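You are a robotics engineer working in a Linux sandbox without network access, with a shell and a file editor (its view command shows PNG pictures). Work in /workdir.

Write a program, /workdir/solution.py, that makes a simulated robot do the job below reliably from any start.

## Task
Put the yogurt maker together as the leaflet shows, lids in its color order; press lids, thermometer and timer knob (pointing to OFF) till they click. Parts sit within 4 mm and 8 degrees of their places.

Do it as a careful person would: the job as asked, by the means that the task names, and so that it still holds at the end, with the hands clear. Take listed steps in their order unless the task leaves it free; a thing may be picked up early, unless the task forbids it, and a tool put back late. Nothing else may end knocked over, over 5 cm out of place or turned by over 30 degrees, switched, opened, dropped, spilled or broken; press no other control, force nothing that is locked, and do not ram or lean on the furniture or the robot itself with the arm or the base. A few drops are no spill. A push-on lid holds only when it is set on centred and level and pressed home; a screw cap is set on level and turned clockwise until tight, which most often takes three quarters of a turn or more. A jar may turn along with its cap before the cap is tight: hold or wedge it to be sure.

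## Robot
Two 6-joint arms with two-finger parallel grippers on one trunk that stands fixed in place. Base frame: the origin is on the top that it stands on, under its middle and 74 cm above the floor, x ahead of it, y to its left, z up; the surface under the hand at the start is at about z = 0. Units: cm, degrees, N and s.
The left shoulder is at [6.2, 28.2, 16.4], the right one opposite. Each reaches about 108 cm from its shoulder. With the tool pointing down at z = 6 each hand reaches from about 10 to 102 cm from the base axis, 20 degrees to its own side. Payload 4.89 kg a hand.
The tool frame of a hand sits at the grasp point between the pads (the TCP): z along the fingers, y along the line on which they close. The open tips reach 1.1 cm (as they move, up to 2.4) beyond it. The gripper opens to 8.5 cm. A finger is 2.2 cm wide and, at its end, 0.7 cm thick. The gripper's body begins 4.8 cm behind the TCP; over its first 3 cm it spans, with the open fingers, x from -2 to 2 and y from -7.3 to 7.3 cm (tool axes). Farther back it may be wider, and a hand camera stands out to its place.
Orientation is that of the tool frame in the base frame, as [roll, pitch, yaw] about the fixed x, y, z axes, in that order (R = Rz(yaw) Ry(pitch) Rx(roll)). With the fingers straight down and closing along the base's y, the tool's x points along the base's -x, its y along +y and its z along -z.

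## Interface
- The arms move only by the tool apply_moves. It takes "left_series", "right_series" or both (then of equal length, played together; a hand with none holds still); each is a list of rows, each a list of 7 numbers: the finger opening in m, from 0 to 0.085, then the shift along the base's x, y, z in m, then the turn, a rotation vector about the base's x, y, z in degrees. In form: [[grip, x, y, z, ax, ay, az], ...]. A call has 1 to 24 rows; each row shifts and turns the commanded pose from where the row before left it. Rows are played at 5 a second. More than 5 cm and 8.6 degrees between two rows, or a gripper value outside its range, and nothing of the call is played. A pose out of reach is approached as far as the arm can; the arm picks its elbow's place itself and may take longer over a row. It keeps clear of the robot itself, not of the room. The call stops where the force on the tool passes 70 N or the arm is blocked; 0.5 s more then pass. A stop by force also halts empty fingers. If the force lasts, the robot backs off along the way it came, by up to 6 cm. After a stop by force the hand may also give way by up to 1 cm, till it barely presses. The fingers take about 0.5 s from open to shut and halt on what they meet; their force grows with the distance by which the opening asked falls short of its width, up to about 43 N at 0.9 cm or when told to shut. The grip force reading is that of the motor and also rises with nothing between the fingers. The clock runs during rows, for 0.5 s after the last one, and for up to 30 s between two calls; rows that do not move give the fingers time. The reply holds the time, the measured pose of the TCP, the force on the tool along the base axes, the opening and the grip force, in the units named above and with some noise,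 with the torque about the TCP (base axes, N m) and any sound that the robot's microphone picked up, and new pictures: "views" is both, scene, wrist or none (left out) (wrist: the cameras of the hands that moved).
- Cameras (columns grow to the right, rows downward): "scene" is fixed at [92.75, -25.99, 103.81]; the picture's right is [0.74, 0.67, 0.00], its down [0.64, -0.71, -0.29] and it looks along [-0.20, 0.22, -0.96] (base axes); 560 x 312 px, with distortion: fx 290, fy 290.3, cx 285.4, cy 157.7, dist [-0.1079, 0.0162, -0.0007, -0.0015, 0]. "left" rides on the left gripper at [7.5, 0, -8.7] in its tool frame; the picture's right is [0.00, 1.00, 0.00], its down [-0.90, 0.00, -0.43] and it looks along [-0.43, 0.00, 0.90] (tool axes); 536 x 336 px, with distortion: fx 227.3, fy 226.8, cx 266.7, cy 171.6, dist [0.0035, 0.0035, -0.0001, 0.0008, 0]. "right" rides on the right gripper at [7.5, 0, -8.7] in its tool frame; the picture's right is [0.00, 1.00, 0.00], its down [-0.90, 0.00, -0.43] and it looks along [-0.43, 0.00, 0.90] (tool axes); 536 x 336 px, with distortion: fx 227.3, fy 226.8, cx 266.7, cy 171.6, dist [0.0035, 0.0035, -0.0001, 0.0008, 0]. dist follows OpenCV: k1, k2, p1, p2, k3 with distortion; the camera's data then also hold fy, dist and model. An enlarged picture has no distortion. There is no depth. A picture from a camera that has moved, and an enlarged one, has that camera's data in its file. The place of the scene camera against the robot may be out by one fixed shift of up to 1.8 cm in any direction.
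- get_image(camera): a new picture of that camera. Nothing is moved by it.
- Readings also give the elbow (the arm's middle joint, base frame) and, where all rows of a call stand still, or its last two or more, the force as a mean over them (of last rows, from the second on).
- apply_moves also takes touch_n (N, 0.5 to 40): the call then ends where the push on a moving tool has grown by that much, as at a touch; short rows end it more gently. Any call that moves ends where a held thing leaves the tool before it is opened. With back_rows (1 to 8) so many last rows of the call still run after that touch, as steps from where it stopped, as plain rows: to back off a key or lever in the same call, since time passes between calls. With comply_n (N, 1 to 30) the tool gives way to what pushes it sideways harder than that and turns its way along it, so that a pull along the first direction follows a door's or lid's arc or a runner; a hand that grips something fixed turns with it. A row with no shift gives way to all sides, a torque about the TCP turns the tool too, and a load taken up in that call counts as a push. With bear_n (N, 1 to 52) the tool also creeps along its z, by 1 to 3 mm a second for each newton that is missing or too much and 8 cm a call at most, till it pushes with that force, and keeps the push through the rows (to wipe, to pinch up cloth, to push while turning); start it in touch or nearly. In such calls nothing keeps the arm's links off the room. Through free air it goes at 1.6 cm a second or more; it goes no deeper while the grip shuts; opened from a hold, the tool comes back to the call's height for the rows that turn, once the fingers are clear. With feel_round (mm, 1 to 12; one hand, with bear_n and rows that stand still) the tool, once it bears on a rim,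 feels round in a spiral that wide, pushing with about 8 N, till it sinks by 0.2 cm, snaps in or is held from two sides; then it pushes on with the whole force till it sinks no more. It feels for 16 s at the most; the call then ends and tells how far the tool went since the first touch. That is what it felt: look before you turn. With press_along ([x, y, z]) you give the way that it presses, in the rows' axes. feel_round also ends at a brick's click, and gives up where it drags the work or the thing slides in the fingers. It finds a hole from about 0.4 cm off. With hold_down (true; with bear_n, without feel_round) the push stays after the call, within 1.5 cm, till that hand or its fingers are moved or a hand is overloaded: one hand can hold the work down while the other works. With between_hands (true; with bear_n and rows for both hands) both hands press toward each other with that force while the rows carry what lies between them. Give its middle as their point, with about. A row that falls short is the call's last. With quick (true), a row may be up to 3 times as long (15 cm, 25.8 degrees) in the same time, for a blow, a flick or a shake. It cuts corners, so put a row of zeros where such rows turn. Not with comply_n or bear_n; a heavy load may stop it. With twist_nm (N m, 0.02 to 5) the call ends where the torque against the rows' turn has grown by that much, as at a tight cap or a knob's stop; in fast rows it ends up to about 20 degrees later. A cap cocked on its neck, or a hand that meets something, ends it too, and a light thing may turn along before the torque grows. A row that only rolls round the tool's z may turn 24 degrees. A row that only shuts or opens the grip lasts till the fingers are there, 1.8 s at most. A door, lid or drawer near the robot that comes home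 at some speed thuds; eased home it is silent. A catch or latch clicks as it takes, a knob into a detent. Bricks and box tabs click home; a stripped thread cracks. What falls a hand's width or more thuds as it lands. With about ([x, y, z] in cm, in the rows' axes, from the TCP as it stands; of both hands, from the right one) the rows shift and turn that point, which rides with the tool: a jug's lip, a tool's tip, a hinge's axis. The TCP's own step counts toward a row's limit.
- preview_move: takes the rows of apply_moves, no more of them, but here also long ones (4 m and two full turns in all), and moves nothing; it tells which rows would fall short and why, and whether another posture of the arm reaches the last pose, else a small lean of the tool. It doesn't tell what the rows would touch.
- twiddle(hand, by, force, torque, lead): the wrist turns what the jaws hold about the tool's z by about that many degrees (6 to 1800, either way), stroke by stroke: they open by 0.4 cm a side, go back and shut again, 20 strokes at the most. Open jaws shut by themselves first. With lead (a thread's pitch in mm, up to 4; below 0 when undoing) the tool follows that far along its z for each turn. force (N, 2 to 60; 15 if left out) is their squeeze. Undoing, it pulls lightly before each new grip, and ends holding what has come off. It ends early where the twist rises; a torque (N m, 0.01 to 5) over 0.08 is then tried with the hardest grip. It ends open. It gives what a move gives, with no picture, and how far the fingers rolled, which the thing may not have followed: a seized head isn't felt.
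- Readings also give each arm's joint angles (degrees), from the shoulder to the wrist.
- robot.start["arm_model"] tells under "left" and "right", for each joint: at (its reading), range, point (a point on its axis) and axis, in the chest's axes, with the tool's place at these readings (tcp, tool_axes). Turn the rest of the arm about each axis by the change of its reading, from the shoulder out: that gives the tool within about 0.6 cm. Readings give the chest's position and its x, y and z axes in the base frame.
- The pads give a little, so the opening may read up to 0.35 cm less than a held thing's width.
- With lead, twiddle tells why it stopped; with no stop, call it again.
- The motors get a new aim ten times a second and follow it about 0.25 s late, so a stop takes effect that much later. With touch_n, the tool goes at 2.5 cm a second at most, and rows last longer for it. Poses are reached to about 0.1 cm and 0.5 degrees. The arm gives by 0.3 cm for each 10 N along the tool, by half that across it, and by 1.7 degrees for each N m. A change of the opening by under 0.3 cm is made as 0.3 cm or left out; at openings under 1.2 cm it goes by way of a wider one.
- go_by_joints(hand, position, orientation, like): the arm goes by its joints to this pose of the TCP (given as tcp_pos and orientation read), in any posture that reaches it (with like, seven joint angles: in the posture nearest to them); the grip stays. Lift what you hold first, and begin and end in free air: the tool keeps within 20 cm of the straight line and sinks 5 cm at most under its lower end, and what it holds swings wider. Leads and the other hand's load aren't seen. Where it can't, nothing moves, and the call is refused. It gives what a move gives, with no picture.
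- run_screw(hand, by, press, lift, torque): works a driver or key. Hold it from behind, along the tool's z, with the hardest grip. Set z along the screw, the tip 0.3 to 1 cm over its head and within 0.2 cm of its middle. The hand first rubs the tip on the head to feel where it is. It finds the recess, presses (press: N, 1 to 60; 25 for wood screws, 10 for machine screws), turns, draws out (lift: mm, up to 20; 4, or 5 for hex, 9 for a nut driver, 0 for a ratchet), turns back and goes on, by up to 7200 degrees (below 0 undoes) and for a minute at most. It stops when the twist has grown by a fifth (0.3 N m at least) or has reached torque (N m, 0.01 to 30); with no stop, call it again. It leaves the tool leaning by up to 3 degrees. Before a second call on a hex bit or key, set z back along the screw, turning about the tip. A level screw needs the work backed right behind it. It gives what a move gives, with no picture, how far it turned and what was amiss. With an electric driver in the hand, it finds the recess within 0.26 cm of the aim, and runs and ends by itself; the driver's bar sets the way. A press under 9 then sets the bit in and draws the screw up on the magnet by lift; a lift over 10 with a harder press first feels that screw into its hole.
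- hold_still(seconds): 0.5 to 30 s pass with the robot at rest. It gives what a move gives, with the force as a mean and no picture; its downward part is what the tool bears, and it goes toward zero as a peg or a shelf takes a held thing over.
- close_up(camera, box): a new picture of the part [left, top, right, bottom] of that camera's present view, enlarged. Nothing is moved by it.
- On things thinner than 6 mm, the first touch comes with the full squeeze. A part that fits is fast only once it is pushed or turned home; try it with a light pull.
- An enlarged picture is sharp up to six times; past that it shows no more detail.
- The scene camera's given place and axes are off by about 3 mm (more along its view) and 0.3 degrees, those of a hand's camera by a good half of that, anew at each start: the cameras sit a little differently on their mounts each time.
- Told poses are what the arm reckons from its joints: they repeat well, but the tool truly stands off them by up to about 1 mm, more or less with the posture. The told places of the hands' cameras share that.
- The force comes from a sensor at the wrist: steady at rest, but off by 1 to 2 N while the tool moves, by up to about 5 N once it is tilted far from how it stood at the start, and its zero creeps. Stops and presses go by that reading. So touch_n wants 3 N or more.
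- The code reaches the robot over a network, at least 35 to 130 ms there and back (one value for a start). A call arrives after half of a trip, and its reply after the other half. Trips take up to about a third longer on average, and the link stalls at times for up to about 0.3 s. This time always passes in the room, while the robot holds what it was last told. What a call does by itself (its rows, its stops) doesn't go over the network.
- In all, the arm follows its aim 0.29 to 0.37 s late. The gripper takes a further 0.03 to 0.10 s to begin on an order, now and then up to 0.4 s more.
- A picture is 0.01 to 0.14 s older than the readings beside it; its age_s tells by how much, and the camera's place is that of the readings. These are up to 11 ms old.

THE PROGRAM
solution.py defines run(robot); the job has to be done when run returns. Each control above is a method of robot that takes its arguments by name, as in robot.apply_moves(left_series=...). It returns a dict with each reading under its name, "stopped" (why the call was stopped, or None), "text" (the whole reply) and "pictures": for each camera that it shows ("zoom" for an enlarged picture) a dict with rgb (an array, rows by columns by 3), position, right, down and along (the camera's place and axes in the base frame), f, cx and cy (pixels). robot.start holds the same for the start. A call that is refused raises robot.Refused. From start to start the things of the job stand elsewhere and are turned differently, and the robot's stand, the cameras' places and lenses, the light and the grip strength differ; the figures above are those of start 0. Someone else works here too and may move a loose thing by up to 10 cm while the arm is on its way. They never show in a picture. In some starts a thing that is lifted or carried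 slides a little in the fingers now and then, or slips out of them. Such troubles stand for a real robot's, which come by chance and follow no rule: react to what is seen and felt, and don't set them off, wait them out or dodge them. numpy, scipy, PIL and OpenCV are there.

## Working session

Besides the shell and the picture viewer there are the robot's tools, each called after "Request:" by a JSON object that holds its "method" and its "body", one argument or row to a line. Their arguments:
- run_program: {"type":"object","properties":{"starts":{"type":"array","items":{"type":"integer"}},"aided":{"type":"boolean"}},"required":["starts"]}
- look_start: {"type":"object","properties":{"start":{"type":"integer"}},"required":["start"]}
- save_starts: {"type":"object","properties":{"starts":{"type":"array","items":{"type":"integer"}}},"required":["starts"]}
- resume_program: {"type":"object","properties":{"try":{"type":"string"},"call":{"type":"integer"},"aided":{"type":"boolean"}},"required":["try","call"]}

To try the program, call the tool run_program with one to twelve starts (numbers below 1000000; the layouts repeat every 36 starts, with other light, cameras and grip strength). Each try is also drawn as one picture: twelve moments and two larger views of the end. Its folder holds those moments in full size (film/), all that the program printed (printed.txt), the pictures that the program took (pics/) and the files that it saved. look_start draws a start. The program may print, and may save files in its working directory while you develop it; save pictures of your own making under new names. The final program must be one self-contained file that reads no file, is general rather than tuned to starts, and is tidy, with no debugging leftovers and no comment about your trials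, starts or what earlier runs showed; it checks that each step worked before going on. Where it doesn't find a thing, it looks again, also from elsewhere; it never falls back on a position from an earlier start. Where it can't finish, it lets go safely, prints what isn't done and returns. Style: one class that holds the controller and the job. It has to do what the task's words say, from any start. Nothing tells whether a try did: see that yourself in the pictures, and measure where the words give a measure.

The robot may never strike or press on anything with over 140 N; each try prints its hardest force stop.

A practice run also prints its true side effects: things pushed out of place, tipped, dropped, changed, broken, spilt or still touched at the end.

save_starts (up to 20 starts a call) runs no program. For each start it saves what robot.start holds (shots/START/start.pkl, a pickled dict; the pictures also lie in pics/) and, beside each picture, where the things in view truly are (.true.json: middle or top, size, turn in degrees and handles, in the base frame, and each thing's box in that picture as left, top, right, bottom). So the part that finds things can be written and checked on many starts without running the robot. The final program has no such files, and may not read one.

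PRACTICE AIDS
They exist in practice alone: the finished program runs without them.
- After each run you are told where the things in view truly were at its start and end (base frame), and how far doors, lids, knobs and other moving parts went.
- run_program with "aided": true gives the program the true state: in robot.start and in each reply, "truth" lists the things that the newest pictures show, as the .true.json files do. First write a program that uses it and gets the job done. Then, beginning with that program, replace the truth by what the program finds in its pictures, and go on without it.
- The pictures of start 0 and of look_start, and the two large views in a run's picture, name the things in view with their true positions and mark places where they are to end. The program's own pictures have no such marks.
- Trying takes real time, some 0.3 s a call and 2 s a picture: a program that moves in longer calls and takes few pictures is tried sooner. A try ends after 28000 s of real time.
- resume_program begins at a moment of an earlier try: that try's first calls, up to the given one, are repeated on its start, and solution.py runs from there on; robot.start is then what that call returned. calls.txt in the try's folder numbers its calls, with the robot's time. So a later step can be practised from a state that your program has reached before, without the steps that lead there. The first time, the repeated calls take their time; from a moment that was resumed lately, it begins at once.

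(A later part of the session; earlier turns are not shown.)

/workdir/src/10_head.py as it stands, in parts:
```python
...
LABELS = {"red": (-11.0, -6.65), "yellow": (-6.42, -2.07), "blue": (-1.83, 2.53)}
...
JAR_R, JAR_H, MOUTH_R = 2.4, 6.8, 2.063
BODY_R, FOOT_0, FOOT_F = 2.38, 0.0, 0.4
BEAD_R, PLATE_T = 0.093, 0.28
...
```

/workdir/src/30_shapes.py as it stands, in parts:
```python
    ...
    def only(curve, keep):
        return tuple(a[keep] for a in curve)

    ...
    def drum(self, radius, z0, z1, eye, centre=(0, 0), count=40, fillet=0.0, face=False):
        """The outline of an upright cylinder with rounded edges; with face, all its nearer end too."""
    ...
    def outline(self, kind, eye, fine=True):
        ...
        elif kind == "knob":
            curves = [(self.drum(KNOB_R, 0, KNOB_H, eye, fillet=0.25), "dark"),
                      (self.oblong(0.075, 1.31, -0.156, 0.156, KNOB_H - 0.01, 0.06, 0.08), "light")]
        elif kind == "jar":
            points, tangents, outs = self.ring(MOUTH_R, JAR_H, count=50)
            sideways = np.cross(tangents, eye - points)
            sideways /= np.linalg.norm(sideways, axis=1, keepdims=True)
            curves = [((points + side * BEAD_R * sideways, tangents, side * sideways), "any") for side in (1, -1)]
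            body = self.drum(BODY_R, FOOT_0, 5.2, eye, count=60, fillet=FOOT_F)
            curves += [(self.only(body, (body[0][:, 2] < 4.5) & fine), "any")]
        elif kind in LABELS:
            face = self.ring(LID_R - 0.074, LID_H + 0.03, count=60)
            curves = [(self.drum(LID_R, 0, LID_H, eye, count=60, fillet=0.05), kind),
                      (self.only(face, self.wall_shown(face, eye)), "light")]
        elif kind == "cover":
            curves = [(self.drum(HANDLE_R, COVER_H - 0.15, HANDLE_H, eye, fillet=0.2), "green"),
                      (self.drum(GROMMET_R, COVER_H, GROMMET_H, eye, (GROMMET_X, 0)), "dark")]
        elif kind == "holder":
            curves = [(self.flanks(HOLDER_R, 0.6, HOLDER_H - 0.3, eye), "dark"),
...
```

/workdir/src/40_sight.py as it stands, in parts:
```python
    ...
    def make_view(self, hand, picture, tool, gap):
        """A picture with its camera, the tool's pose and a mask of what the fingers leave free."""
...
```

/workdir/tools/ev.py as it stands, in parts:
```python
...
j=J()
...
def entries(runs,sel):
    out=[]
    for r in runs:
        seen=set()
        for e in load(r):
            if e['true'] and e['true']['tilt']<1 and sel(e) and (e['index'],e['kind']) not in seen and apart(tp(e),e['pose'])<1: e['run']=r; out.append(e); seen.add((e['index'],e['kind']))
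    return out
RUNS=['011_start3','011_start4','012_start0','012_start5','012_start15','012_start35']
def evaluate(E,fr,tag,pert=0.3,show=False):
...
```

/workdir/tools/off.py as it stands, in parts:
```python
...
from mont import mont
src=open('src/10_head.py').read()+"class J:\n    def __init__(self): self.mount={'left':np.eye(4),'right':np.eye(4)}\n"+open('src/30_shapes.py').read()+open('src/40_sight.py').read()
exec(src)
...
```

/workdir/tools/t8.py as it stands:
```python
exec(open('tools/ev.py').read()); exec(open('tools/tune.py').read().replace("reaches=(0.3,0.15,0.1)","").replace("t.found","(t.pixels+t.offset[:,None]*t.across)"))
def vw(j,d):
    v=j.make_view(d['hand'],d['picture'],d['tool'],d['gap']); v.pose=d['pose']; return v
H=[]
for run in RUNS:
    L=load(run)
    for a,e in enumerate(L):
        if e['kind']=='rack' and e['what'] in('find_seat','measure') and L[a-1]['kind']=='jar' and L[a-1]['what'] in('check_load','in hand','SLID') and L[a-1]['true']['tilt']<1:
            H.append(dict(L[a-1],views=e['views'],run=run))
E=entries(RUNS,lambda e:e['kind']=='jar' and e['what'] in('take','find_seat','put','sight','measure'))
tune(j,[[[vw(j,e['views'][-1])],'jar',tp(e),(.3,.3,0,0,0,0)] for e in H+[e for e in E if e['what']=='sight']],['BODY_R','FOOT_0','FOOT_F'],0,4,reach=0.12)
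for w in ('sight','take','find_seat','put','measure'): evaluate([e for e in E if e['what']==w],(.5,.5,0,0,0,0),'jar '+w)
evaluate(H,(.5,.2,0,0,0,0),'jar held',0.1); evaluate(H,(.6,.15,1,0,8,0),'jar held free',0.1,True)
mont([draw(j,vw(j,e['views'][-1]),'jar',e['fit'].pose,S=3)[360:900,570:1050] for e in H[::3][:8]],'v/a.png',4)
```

View /workdir/v/a.png

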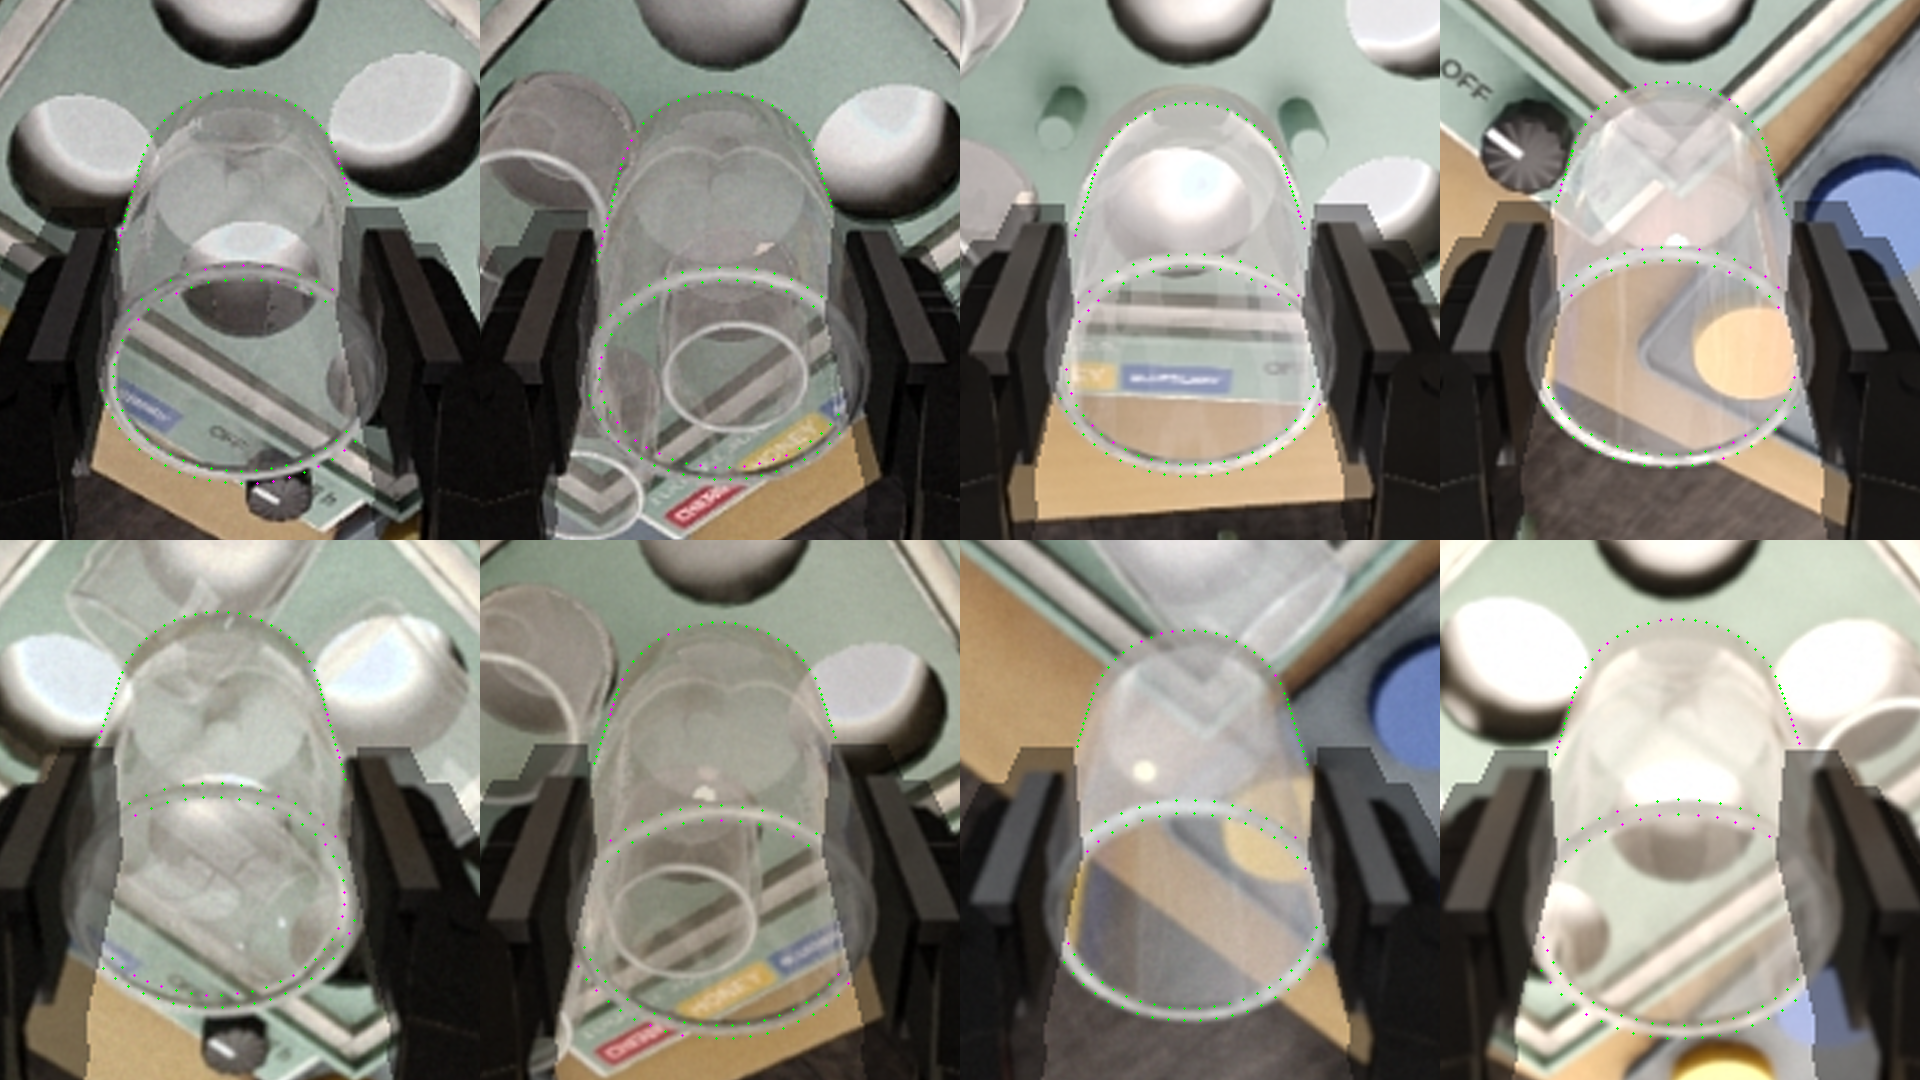

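```bash
cd /workdir && python3 - <<'E'
p='src/30_shapes.py'; s=open(p).read()
s=s.replace('''            body = self.drum(BODY_R, FOOT_0, 5.2, eye, count=60, fillet=FOOT_F)
            curves += [(self.only(body, (body[0][:, 2] < 4.5) & fine), "any")]
''','''            walls = self.drum(JAR_R, 0, 5.2, eye, count=60, fillet=0.38), self.drum(BODY_R, FOOT_0, 5.2, eye, fillet=FOOT_F)
            curves += [(self.only(wall, (wall[0][:, 2] < top) & fine), "any") for wall, top in zip(walls, (4.5, 2.0))]
''')
open(p,'w').write(s)
p='src/10_head.py'; s=open(p).read()
s=s.replace("2.38, 0.0, 0.4","2.12, 0.35, 0.3")
open(p,'w').write(s)
E
sed -i "s/0.1,True)/0.1)/" tools/t8.py; python3 tools/t8.py; cat > tools/t9.py <<'E'
exec(open('tools/ev.py').read())
def vw(j,d):
    v=j.make_view(d['hand'],d['picture'],d['tool'],d['gap']); v.pose=d['pose']; return v
for kinds,spin in ((('red','yellow','blue'),0),(('rack',),2),(('cover',),3),(('thermometer',),6)):
    H=entries(RUNS,lambda e:e['kind'] in kinds and e['what'] in('check_load','in hand'))
    evaluate(H,(.3,.15,0,0,0,spin),kinds[0]+' held',0.1); evaluate(H,(.6,.15,1,0,8,spin),kinds[0]+' held free',0.1)
E=entries(RUNS,lambda e:e['kind'] in LABELS and e['what'] in('take','put','sight','measure'))
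evaluate(E,(.5,.5,0,0,0,0),'lid'); evaluate(E,(.5,.5,.6,0,0,0),'lid z')
E=entries(RUNS,lambda e:e['kind']=='jar' and e['what'] in('sight','measure'))
evaluate(E,(.5,.5,.6,0,0,0),'jar z')
E=entries(RUNS,lambda e:e['kind']=='rack' and e['what'] in('sight','take'))
evaluate(E,(.5,.5,.6,0,0,2),'rack z')
E=entries(RUNS,lambda e:e['kind']=='cover' and e['what'] in('sight','take','measure','put'))
evaluate(E,(.5,.5,0,0,0,2),'cover',show=True);evaluate(E,(.5,.5,.6,0,0,2),'cover z')
E
python3 tools/t9.py
```

```text
{'BODY_R': 2.118, 'FOOT_0': 0.403, 'FOOT_F': 0.336} match 0.80
{'BODY_R': 2.113, 'FOOT_0': 0.42, 'FOOT_F': 0.341} match 0.80
{'BODY_R': 2.105, 'FOOT_0': 0.419, 'FOOT_F': 0.33} match 0.80
{'BODY_R': 2.094, 'FOOT_0': 0.407, 'FOOT_F': 0.305} match 0.80
jar sight              n20 mean [-0.04  0.05 -0.    0.    0.    0.    0.86  1.  ] sd [0.05 0.07 0.   0.   0.   0.  ] max [0.16 0.17 0.   0.   0.   0.  ] minmatch 0.78 0.02s
jar take               n37 mean [-0.04  0.06 -0.    0.    0.    0.    0.86  0.75] sd [0.04 0.07 0.   0.   0.   0.  ] max [0.15 0.17 0.   0.   0.   0.  ] minmatch 0.73 0.02s
jar find_seat          n6 mean [-0.16  0.04 -0.    0.    0.    0.    0.87  1.  ] sd [0.04 0.03 0.   0.   0.   0.  ] max [0.21 0.08 0.   0.   0.   0.  ] minmatch 0.81 0.02s
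jar put                n10 mean [-0.03  0.07  0.    0.    0.    0.    0.76  1.  ] sd [0.03 0.05 0.   0.   0.   0.  ] max [0.08 0.15 0.   0.   0.   0.  ] minmatch 0.60 0.02s
jar measure            n60 mean [-0.01  0.01  0.    0.    0.    0.    0.88  0.91] sd [0.07 0.05 0.   0.   0.   0.  ] max [0.14 0.12 0.   0.   0.   0.  ] minmatch 0.77 0.02s
jar held               n27 mean [ 0.   -0.01 -0.    0.    0.    0.    0.77  0.78] sd [0.05 0.06 0.   0.   0.   0.  ] max [0.1  0.13 0.   0.   0.   0.  ] minmatch 0.63 0.02s
jar held free          n27 mean [-0.05 -0.01  0.05 -0.    0.77 -0.    0.79  0.79] sd [0.15 0.06 0.14 0.   2.41 0.  ] max [0.44 0.13 0.42 0.   8.   0.  ] minmatch 0.70 0.06s
red held               n22 mean [-0.08  0.02  0.    0.    0.    0.    0.9   0.75] sd [0.07 0.04 0.   0.   0.   0.  ] max [0.22 0.11 0.   0.   0.   0.  ] minmatch 0.55 0.01s
red held free          n22 mean [-0.08  0.02 -0.01  0.   -0.35  0.    0.93  0.75] sd [0.06 0.04 0.05 0.   0.61 0.  ] max [0.18 0.11 0.11 0.   2.52 0.  ] minmatch 0.74 0.04s
rack held              n10 mean [-0.02  0.03  0.    0.   -0.   -0.01  0.74  0.39] sd [0.05 0.09 0.   0.   0.   0.25] max [0.12 0.17 0.   0.01 0.01 0.42] minmatch 0.55 0.04s
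rack held free         n10 mean [-0.02  0.03  0.   -0.   -0.24  0.02  0.83  0.39] sd [0.04 0.09 0.04 0.   0.21 0.26] max [0.11 0.18 0.07 0.01 0.5  0.47] minmatch 0.70 0.11s
cover held             n4 mean [ 0.03 -0.02  0.   -0.   -0.   -0.17  0.91  0.73] sd [0.04 0.02 0.   0.   0.   0.15] max [0.09 0.06 0.   0.   0.   0.43] minmatch 0.90 0.02s
cover held free        n4 mean [ 0.07 -0.02 -0.01  0.    0.98 -0.19  0.92  0.73] sd [0.04 0.03 0.03 0.01 0.25 0.15] max [0.13 0.06 0.04 0.01 1.27 0.44] minmatch 0.90 0.04s
thermometer held       n1 mean [-0.01 -0.07 -0.   -0.    0.    0.29  1.    0.99] sd [0. 0. 0. 0. 0. 0.] max [0.01 0.07 0.   0.   0.   0.29] minmatch 1.00 0.03s
thermometer held free  n1 mean [ 0.08 -0.07 -0.02  0.01  1.83  0.31  0.97  0.99] sd [0. 0. 0. 0. 0. 0.] max [0.08 0.07 0.02 0.01 1.83 0.31] minmatch 0.97 0.05s
lid                    n72 mean [-0.05  0.05  0.    0.    0.    0.    0.97  0.94] sd [0.06 0.05 0.   0.   0.   0.  ] max [0.2  0.14 0.02 0.   0.   0.  ] minmatch 0.82 0.01s
lid z                  n72 mean [-0.04  0.05 -0.02  0.    0.    0.    0.98  0.93] sd [0.06 0.05 0.06 0.   0.   0.  ] max [0.17 0.14 0.22 0.   0.   0.  ] minmatch 0.92 0.02s
jar z                  n80 mean [-0.02  0.02  0.01  0.    0.    0.    0.86  0.93] sd [0.07 0.06 0.03 0.   0.   0.  ] max [0.18 0.17 0.14 0.   0.   0.  ] minmatch 0.73 0.04s
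rack z                 n13 mean [-0.03  0.1  -0.02  0.    0.    0.06  0.88  0.64] sd [0.07 0.03 0.04 0.   0.   0.29] max [0.14 0.15 0.09 0.   0.   0.51] minmatch 0.74 0.09s
011_start3 98 measure [ 0.06  0.01 -0.    0.    0.    0.21  0.87  1.  ]
011_start3 99 measure [ 0.06  0.01 -0.   -0.    0.    0.34  0.89  1.  ]
011_start3 100 measure [ 0.07  0.01  0.   -0.    0.    0.21  1.    0.72]
011_start3 103 measure [ 0.11  0.07 -0.   -0.    0.   -0.93  0.76  1.  ]
011_start4 102 measure [-0.01  0.01  0.   -0.   -0.   -0.09  0.88  1.  ]
011_start4 103 measure [ 0.04  0.02  0.    0.   -0.   -0.12  0.88  1.  ]
011_start4 104 measure [ 0.04 -0.06  0.    0.   -0.   -0.05  0.99  0.73]
011_start4 107 measure [ 0.09  0.1   0.   -0.   -0.   -0.97  0.69  1.  ]
011_start4 112 measure [-0.03 -0.   -0.    0.    0.    0.4   0.85  0.79]
012_start35 128 sight [-0.06  0.13  0.   -0.    0.   -0.02  0.87  1.  ]
012_start35 129 take [-0.07  0.08  0.   -0.   -0.   -0.04  0.9   1.  ]
012_start35 130 take [-0.07  0.03  0.   -0.    0.   -0.02  0.99  0.74]
cover                  n12 mean [ 0.02  0.03  0.   -0.    0.   -0.09  0.88  0.92] sd [0.06 0.05 0.   0.   0.   0.42] max [0.11 0.13 0.   0.   0.   0.97] minmatch 0.69 0.02s
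cover z                n12 mean [ 0.02  0.01  0.01 -0.    0.    0.    0.89  0.91] sd [0.06 0.05 0.11 0.   0.   0.26] max [0.1  0.13 0.29 0.   0.   0.68] minmatch 0.67 0.04s
```

```bash
cd /workdir && ls && ls src dev tools runs && wc -l src/*.py dev/hook.py && cat build.sh && cat src/10_head.py src/20_move.py
```

```text
build.sh
dev
pics
runs
shots
solution.py
src
start0
tools
v
x.sh
dev:
base.py
hook.py
s1.py
s2.py
s3.py
x0.py
x1.py

runs:
002_start1
004_start1
005_start10
006_start10
007_start0
007_start1
007_start11
007_start12
007_start14
007_start19
007_start2
007_start21
007_start26
007_start30
007_start35
007_start9
008_start3
009_start3
010_start3
011_start3
011_start4
012_start0
012_start15
012_start35
012_start5

src:
10_head.py
20_move.py
30_shapes.py
40_sight.py
45_find.py
50_job.py

tools:
ba.py
ev.py
geo.py
lg.py
m1.py
mont.py
off.py
summ.py
t1.py
t2.py
t3.py
t4.py
t5.py
t6.py
t7.py
t8.py
t9.py
tune.py
tune_base.py
  136 src/10_head.py
   96 src/20_move.py
  154 src/30_shapes.py
  225 src/40_sight.py
  137 src/45_find.py
  255 src/50_job.py
   66 dev/hook.py
 1069 total
#!/bin/bash
cd /workdir; cat src/*.py > solution.py; [ "$1" = final ] || cat dev/hook.py >> solution.py; python3 -c "import ast;ast.parse(open('solution.py').read())" && wc -l solution.py
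"""Puts the yogurt maker together: knob, rack, jars, lids, cover, thermometer.

The hand cameras find each part by its known outline. A held part is measured in
the fingers and its seat is measured below it before the part is set down.
Lengths are in cm, angles in degrees, poses are 4 x 4 matrices.
"""
from types import SimpleNamespace

import cv2
import numpy as np
from scipy.ndimage import gaussian_filter1d
from scipy.optimize import least_squares
from scipy.spatial.transform import Rotation

UP = np.array([0.0, 0.0, 1.0])
SIDE = {"left": 1, "right": -1}
OTHER = {"left": "right", "right": "left"}
CAMERA = np.array([7.5, 0.0, -8.7])

# The base's frame has its origin under the middle of the well, with x to the
# right and y to the back for someone who faces the panel.
TRAY_Z, WELL_Z, PANEL_Z, LEDGE_Z, RIM_Z = 0.5, 2.2, 4.0, 5.0, 5.7
SHAFT = (7.45, -10.8)
LABELS = {"red": (-11.0, -6.65), "yellow": (-6.42, -2.07), "blue": (-1.83, 2.53)}
PANEL_EDGES = [((a + 0.3, -10.9, b - 0.3, -10.9), (0, 1), colour) for colour, (a, b) in LABELS.items()] + [
    ((-11, -12.1, -11, -11.2), (-1, 0), "red"), ((2.53, -12.1, 2.53, -11.2), (1, 0), "blue"),
    ((-11, -9.1, 11, -9.1), (0, 1), "dark"), ((3, -12.41, 11, -12.41), (0, -1), "dark"),
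    ((-11.4, -10.8, -11.4, -9.3), (-1, 0), "dark"), ((11.4, -12.2, 11.4, -9.3), (1, 0), "dark")]
HOLES = [(x, y) for x in (-7.2, 0.0, 7.2) for y in (3.9, -3.9)]
PIN_R, SHAFT_H = 0.2, 0.9
HOLE_R, PLATE_H, POST_H = 2.54, 2.21, 4.6
KNOB_R, KNOB_H = 1.37, 1.75
JAR_R, JAR_H, MOUTH_R = 2.4, 6.8, 2.063
BODY_R, FOOT_0, FOOT_F = 2.12, 0.35, 0.3
BEAD_R, PLATE_T = 0.093, 0.28
LID_R, LID_H, LID_SINK = 2.63, 1.24, 0.9
COVER_H, HANDLE_R, HANDLE_H = 5.55, 1.44, 7.65
GROMMET_X, GROMMET_R, GROMMET_H = 7.2, 0.88, 6.0
HEAD_R, HEAD_H, STEM_R, STEM_L, NEEDLE_AT = 1.695, 1.2, 0.16, 3.8, 166.0
HOLDER_R, HOLDER_H, BORE_R = 0.8, 4.3, 0.255

# Width between the pads, opening, and heights of the finger tips and of the part's top.
GRASP = {"knob": (2.7, 4.2, 0.35, KNOB_H), "rack": (2.7, 5.4, 1.1, PLATE_H),
         "jar": (4.8, 6.3, JAR_H - 3.0, JAR_H), "cover": (2.9, 5.0, COVER_H + 0.45, HANDLE_H),
         "thermometer": (3.4, 5.0, -1.1, 0.0), **{c: (5.3, 6.6, 0.25, LID_H) for c in LABELS}}
STOCK = {"right": {"knob": 1, "rack": 1, "jar": 6},
         "left": {"cover": 1, **{colour: 2 for colour in LABELS}, "thermometer": 1, "holder": 1}}
# How far a part overlaps what it goes onto, and which part has a socket how far below its seat.
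ENTRY = {"knob": SHAFT_H, "rack": RIM_Z - WELL_Z, "jar": RIM_Z - WELL_Z, "cover": 4.5, "thermometer": STEM_L,
         **{colour: 1.0 for colour in LABELS}}
SOCKET = {"knob": ("shaft", 0.0), "thermometer": ("grommet", HEAD_H)}
ROUND, SNAPS = ("jar", *LABELS), ("knob", "thermometer", *LABELS)
LEAST_SCORE = {"knob": 0.6, "thermometer": 0.2}
CRUISE_Z, WRIST_RANGE = 21.0, 165.0

# What is more inside an edge than outside it, as weights of red, green, blue.
TINT = {"any": (0, 0, 0), "light": (0.33, 0.34, 0.33),
        "dark": (-0.33, -0.34, -0.33), "green": (-1, 1, 0), "red": (0.7, -0.7, 0),
        "yellow": (0.4, 0.4, -0.8), "blue": (-0.5, -0.5, 1)}


def turn(axis, angle):
    return Rotation.from_euler(axis, angle, degrees=True).as_matrix()


def frame(position=(0, 0, 0), rotation=None, yaw=0.0):
    pose = np.eye(4)
    pose[:3, :3] = turn("z", yaw) if rotation is None else rotation
    pose[:3, 3] = position
    return pose


def carry(pose, points):
    return np.asarray(points, float) @ pose[:3, :3].T + pose[:3, 3]


def heading(vector):
    return float(np.degrees(np.arctan2(vector[1], vector[0])))


def wrap(angle):
    return (angle + 180.0) % 360.0 - 180.0


def tilt(pose):
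    return float(np.degrees(np.arccos(np.clip(pose[2, 2], -1, 1))))


def apart(a, b):
    """The level distance between two poses."""
    return float(np.linalg.norm(a[:2, 3] - b[:2, 3]))


def ramp(x, low, high):
    return np.clip((x - low) / (high - low), 0, 1)


def downward(yaw):
    """The tool's rotation with the fingers straight down; at 0 the camera is on the robot's side."""
    return turn("z", yaw) @ np.diag([-1.0, 1.0, -1.0])


def leaning(yaw, lean):
    """The tool's rotation with the wrist leant away from the camera's side."""
    return turn("z", yaw) @ turn("y", lean) @ downward(0)


def tip_reach(gap):
    """How far the finger tips stand beyond the TCP at an opening."""
    return float(np.interp(gap, [0, 3, 5, 6.5, 8.5], [2.42, 2.36, 2.1, 1.77, 1.08]))


def lifted(pose, height):
    return frame((0, 0, height)) @ pose


def backed(tool, distance):
    return tool @ frame((0, 0, -distance))


def nudged(pose, step, axes, pivot):
    """A pose after a step of shift and turn, given in some axes, about a pivot."""
    spin = Rotation.from_rotvec(axes @ step[3:], degrees=True).as_matrix()
    return frame(pivot + axes @ step[:3] - spin @ pivot, spin) @ pose


def inverse(pose):
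    return np.linalg.inv(pose)




def lifted(pose, height):
    return frame((0, 0, height)) @ pose


class YogurtMakerJob:
    """Controller and job. A step that fails raises RuntimeError and is tried again."""

    def __init__(self, robot):
        self.robot, self.reply, self.hand = robot, robot.start, "right"
        self.grip = {hand: 8.5 for hand in SIDE}
        self.mount = {hand: np.eye(4) for hand in SIDE}
        self.lens = {hand: self.make_view(hand, robot.start["pictures"][hand], self.tool(hand), 8.5) for hand in SIDE}
        self.base = SimpleNamespace(kind="base", pose=None)
        self.loose, self.fitted, self.emptied = [], [], []
        self.load, self.snapped = None, False

    # ---------------------------------------------------------------- moving

    def tool(self, hand=None):
        hand = hand or self.hand
        return frame(self.reply[hand + "_tcp_pos"], turn("xyz", self.reply[hand + "_orientation"]))

    def gap(self):
        return self.reply[self.hand + "_finger_gap"]

    def play(self, steps, **options):
        """Plays steps of shift (cm) and turn; tells why they stopped, if they did."""
        rows = [[self.grip[self.hand] / 100, *(float(x) / 100 for x in step[:3]), *map(float, step[3:])]
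                for step in steps]
        for first in range(0, len(rows), 24):
            self.reply = self.robot.apply_moves(**{self.hand + "_series": rows[first:first + 24]}, **options)
            self.snapped |= any(line.startswith("heard") and ("snap" in line or "click" in line)
                                for line in self.reply["text"].splitlines())
            if self.reply["stopped"]:
                break
        return self.reply["stopped"]

    def yaw(self, pose):
        """The yaw of a tool pose, within the turn that the working hand's wrist can make."""
        middle = -15 * SIDE[self.hand]
        return wrap(heading(pose[:3, 1]) - 90 - middle) + middle

    def strain(self, pose):
        """By how much the wrist would have to turn past its range for a tool pose."""
        ahead, inward = pose[0, 3] - 6.2, 42 - SIDE[self.hand] * pose[1, 3]
        swing = np.degrees(np.arctan2(inward, ahead) - np.arcsin(min(1, 13.3 / np.hypot(ahead, inward))))
        return max(0.0, abs(swing + SIDE[self.hand] * self.yaw(pose)) - WRIST_RANGE)

    def steps(self, start, end, pace):
        """A straight way between two poses that keeps the wrist within its range."""
        yaw, shift = self.yaw(start), end[:3, 3] - start[:3, 3]
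        spin = self.yaw(end) - yaw
        first = turn("z", -yaw) @ start[:3, :3]
        lean = Rotation.from_matrix(turn("z", -yaw - spin) @ end[:3, :3] @ first.T).as_rotvec(degrees=True)
        count = int(max(np.linalg.norm(shift) / pace, np.hypot(spin, np.linalg.norm(lean)) / 8)) + 1
        way = [Rotation.from_euler("z", yaw + t * spin, degrees=True) * Rotation.from_rotvec(t * lean, degrees=True)
               for t in np.linspace(0, 1, count + 1)]
        return [[*shift / count, *(b * a.inv()).as_rotvec(degrees=True)] for a, b in zip(way, way[1:])]

    def go(self, *poses, pace=4.0, exact=False):
        """Moves through free air by way of some poses."""
        steps = []
        for start, end in zip((self.tool(), *poses), poses):
            steps += self.steps(start, end, pace) + [[0] * 6]
        for _ in range(3 if exact else 1):
            if self.play(steps):
                raise RuntimeError("the arm was stopped: " + self.reply["stopped"])
            steps = self.steps(self.tool(), poses[-1], pace) + [[0] * 6]
            if np.linalg.norm(steps[0][:3]) < 0.04 and np.linalg.norm(steps[0][3:]) < 0.25:
                break
        if np.linalg.norm(self.tool()[:3, 3] - poses[-1][:3, 3]) > 1.0:
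            raise RuntimeError("a pose is out of reach")

    def travel(self, goal, exact=False):
        """Goes to a pose: up, across above everything, and down."""
        here = self.tool()
        if apart(here, goal) < 1.5 and abs(self.yaw(here) - self.yaw(goal)) < 10:
            return self.go(goal, exact=exact)
        over = [lifted(pose, CRUISE_Z - pose[2, 3]) for pose in (here, goal) if pose[2, 3] < CRUISE_Z - 0.5]
        return self.go(*over, goal, exact=exact)

    def feel(self, goal, force=4.0, pace=0.3):
        """Moves to a pose unless something is touched on the way; tells how much of the way is left."""
        way = goal[:3, 3] - self.tool()[:3, 3]
        self.play(self.steps(self.tool(), goal, pace), touch_n=force)
        return float((goal[:3, 3] - self.tool()[:3, 3]) @ way / np.linalg.norm(way))

    def fingers(self, opening):
        self.grip[self.hand] = float(np.clip(opening, 0, 8.5))
        self.play([[0] * 6] * 3)

    def home(self, hand):
        return frame((52, 30 * SIDE[hand], 36), downward(0))

    def use(self, hand):
        """Makes a hand the working one, with the other out of its way."""
        if hand != self.hand:
            self.travel(frame((48, 42 * SIDE[self.hand], 36), downward(0)))
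            self.hand = hand
```

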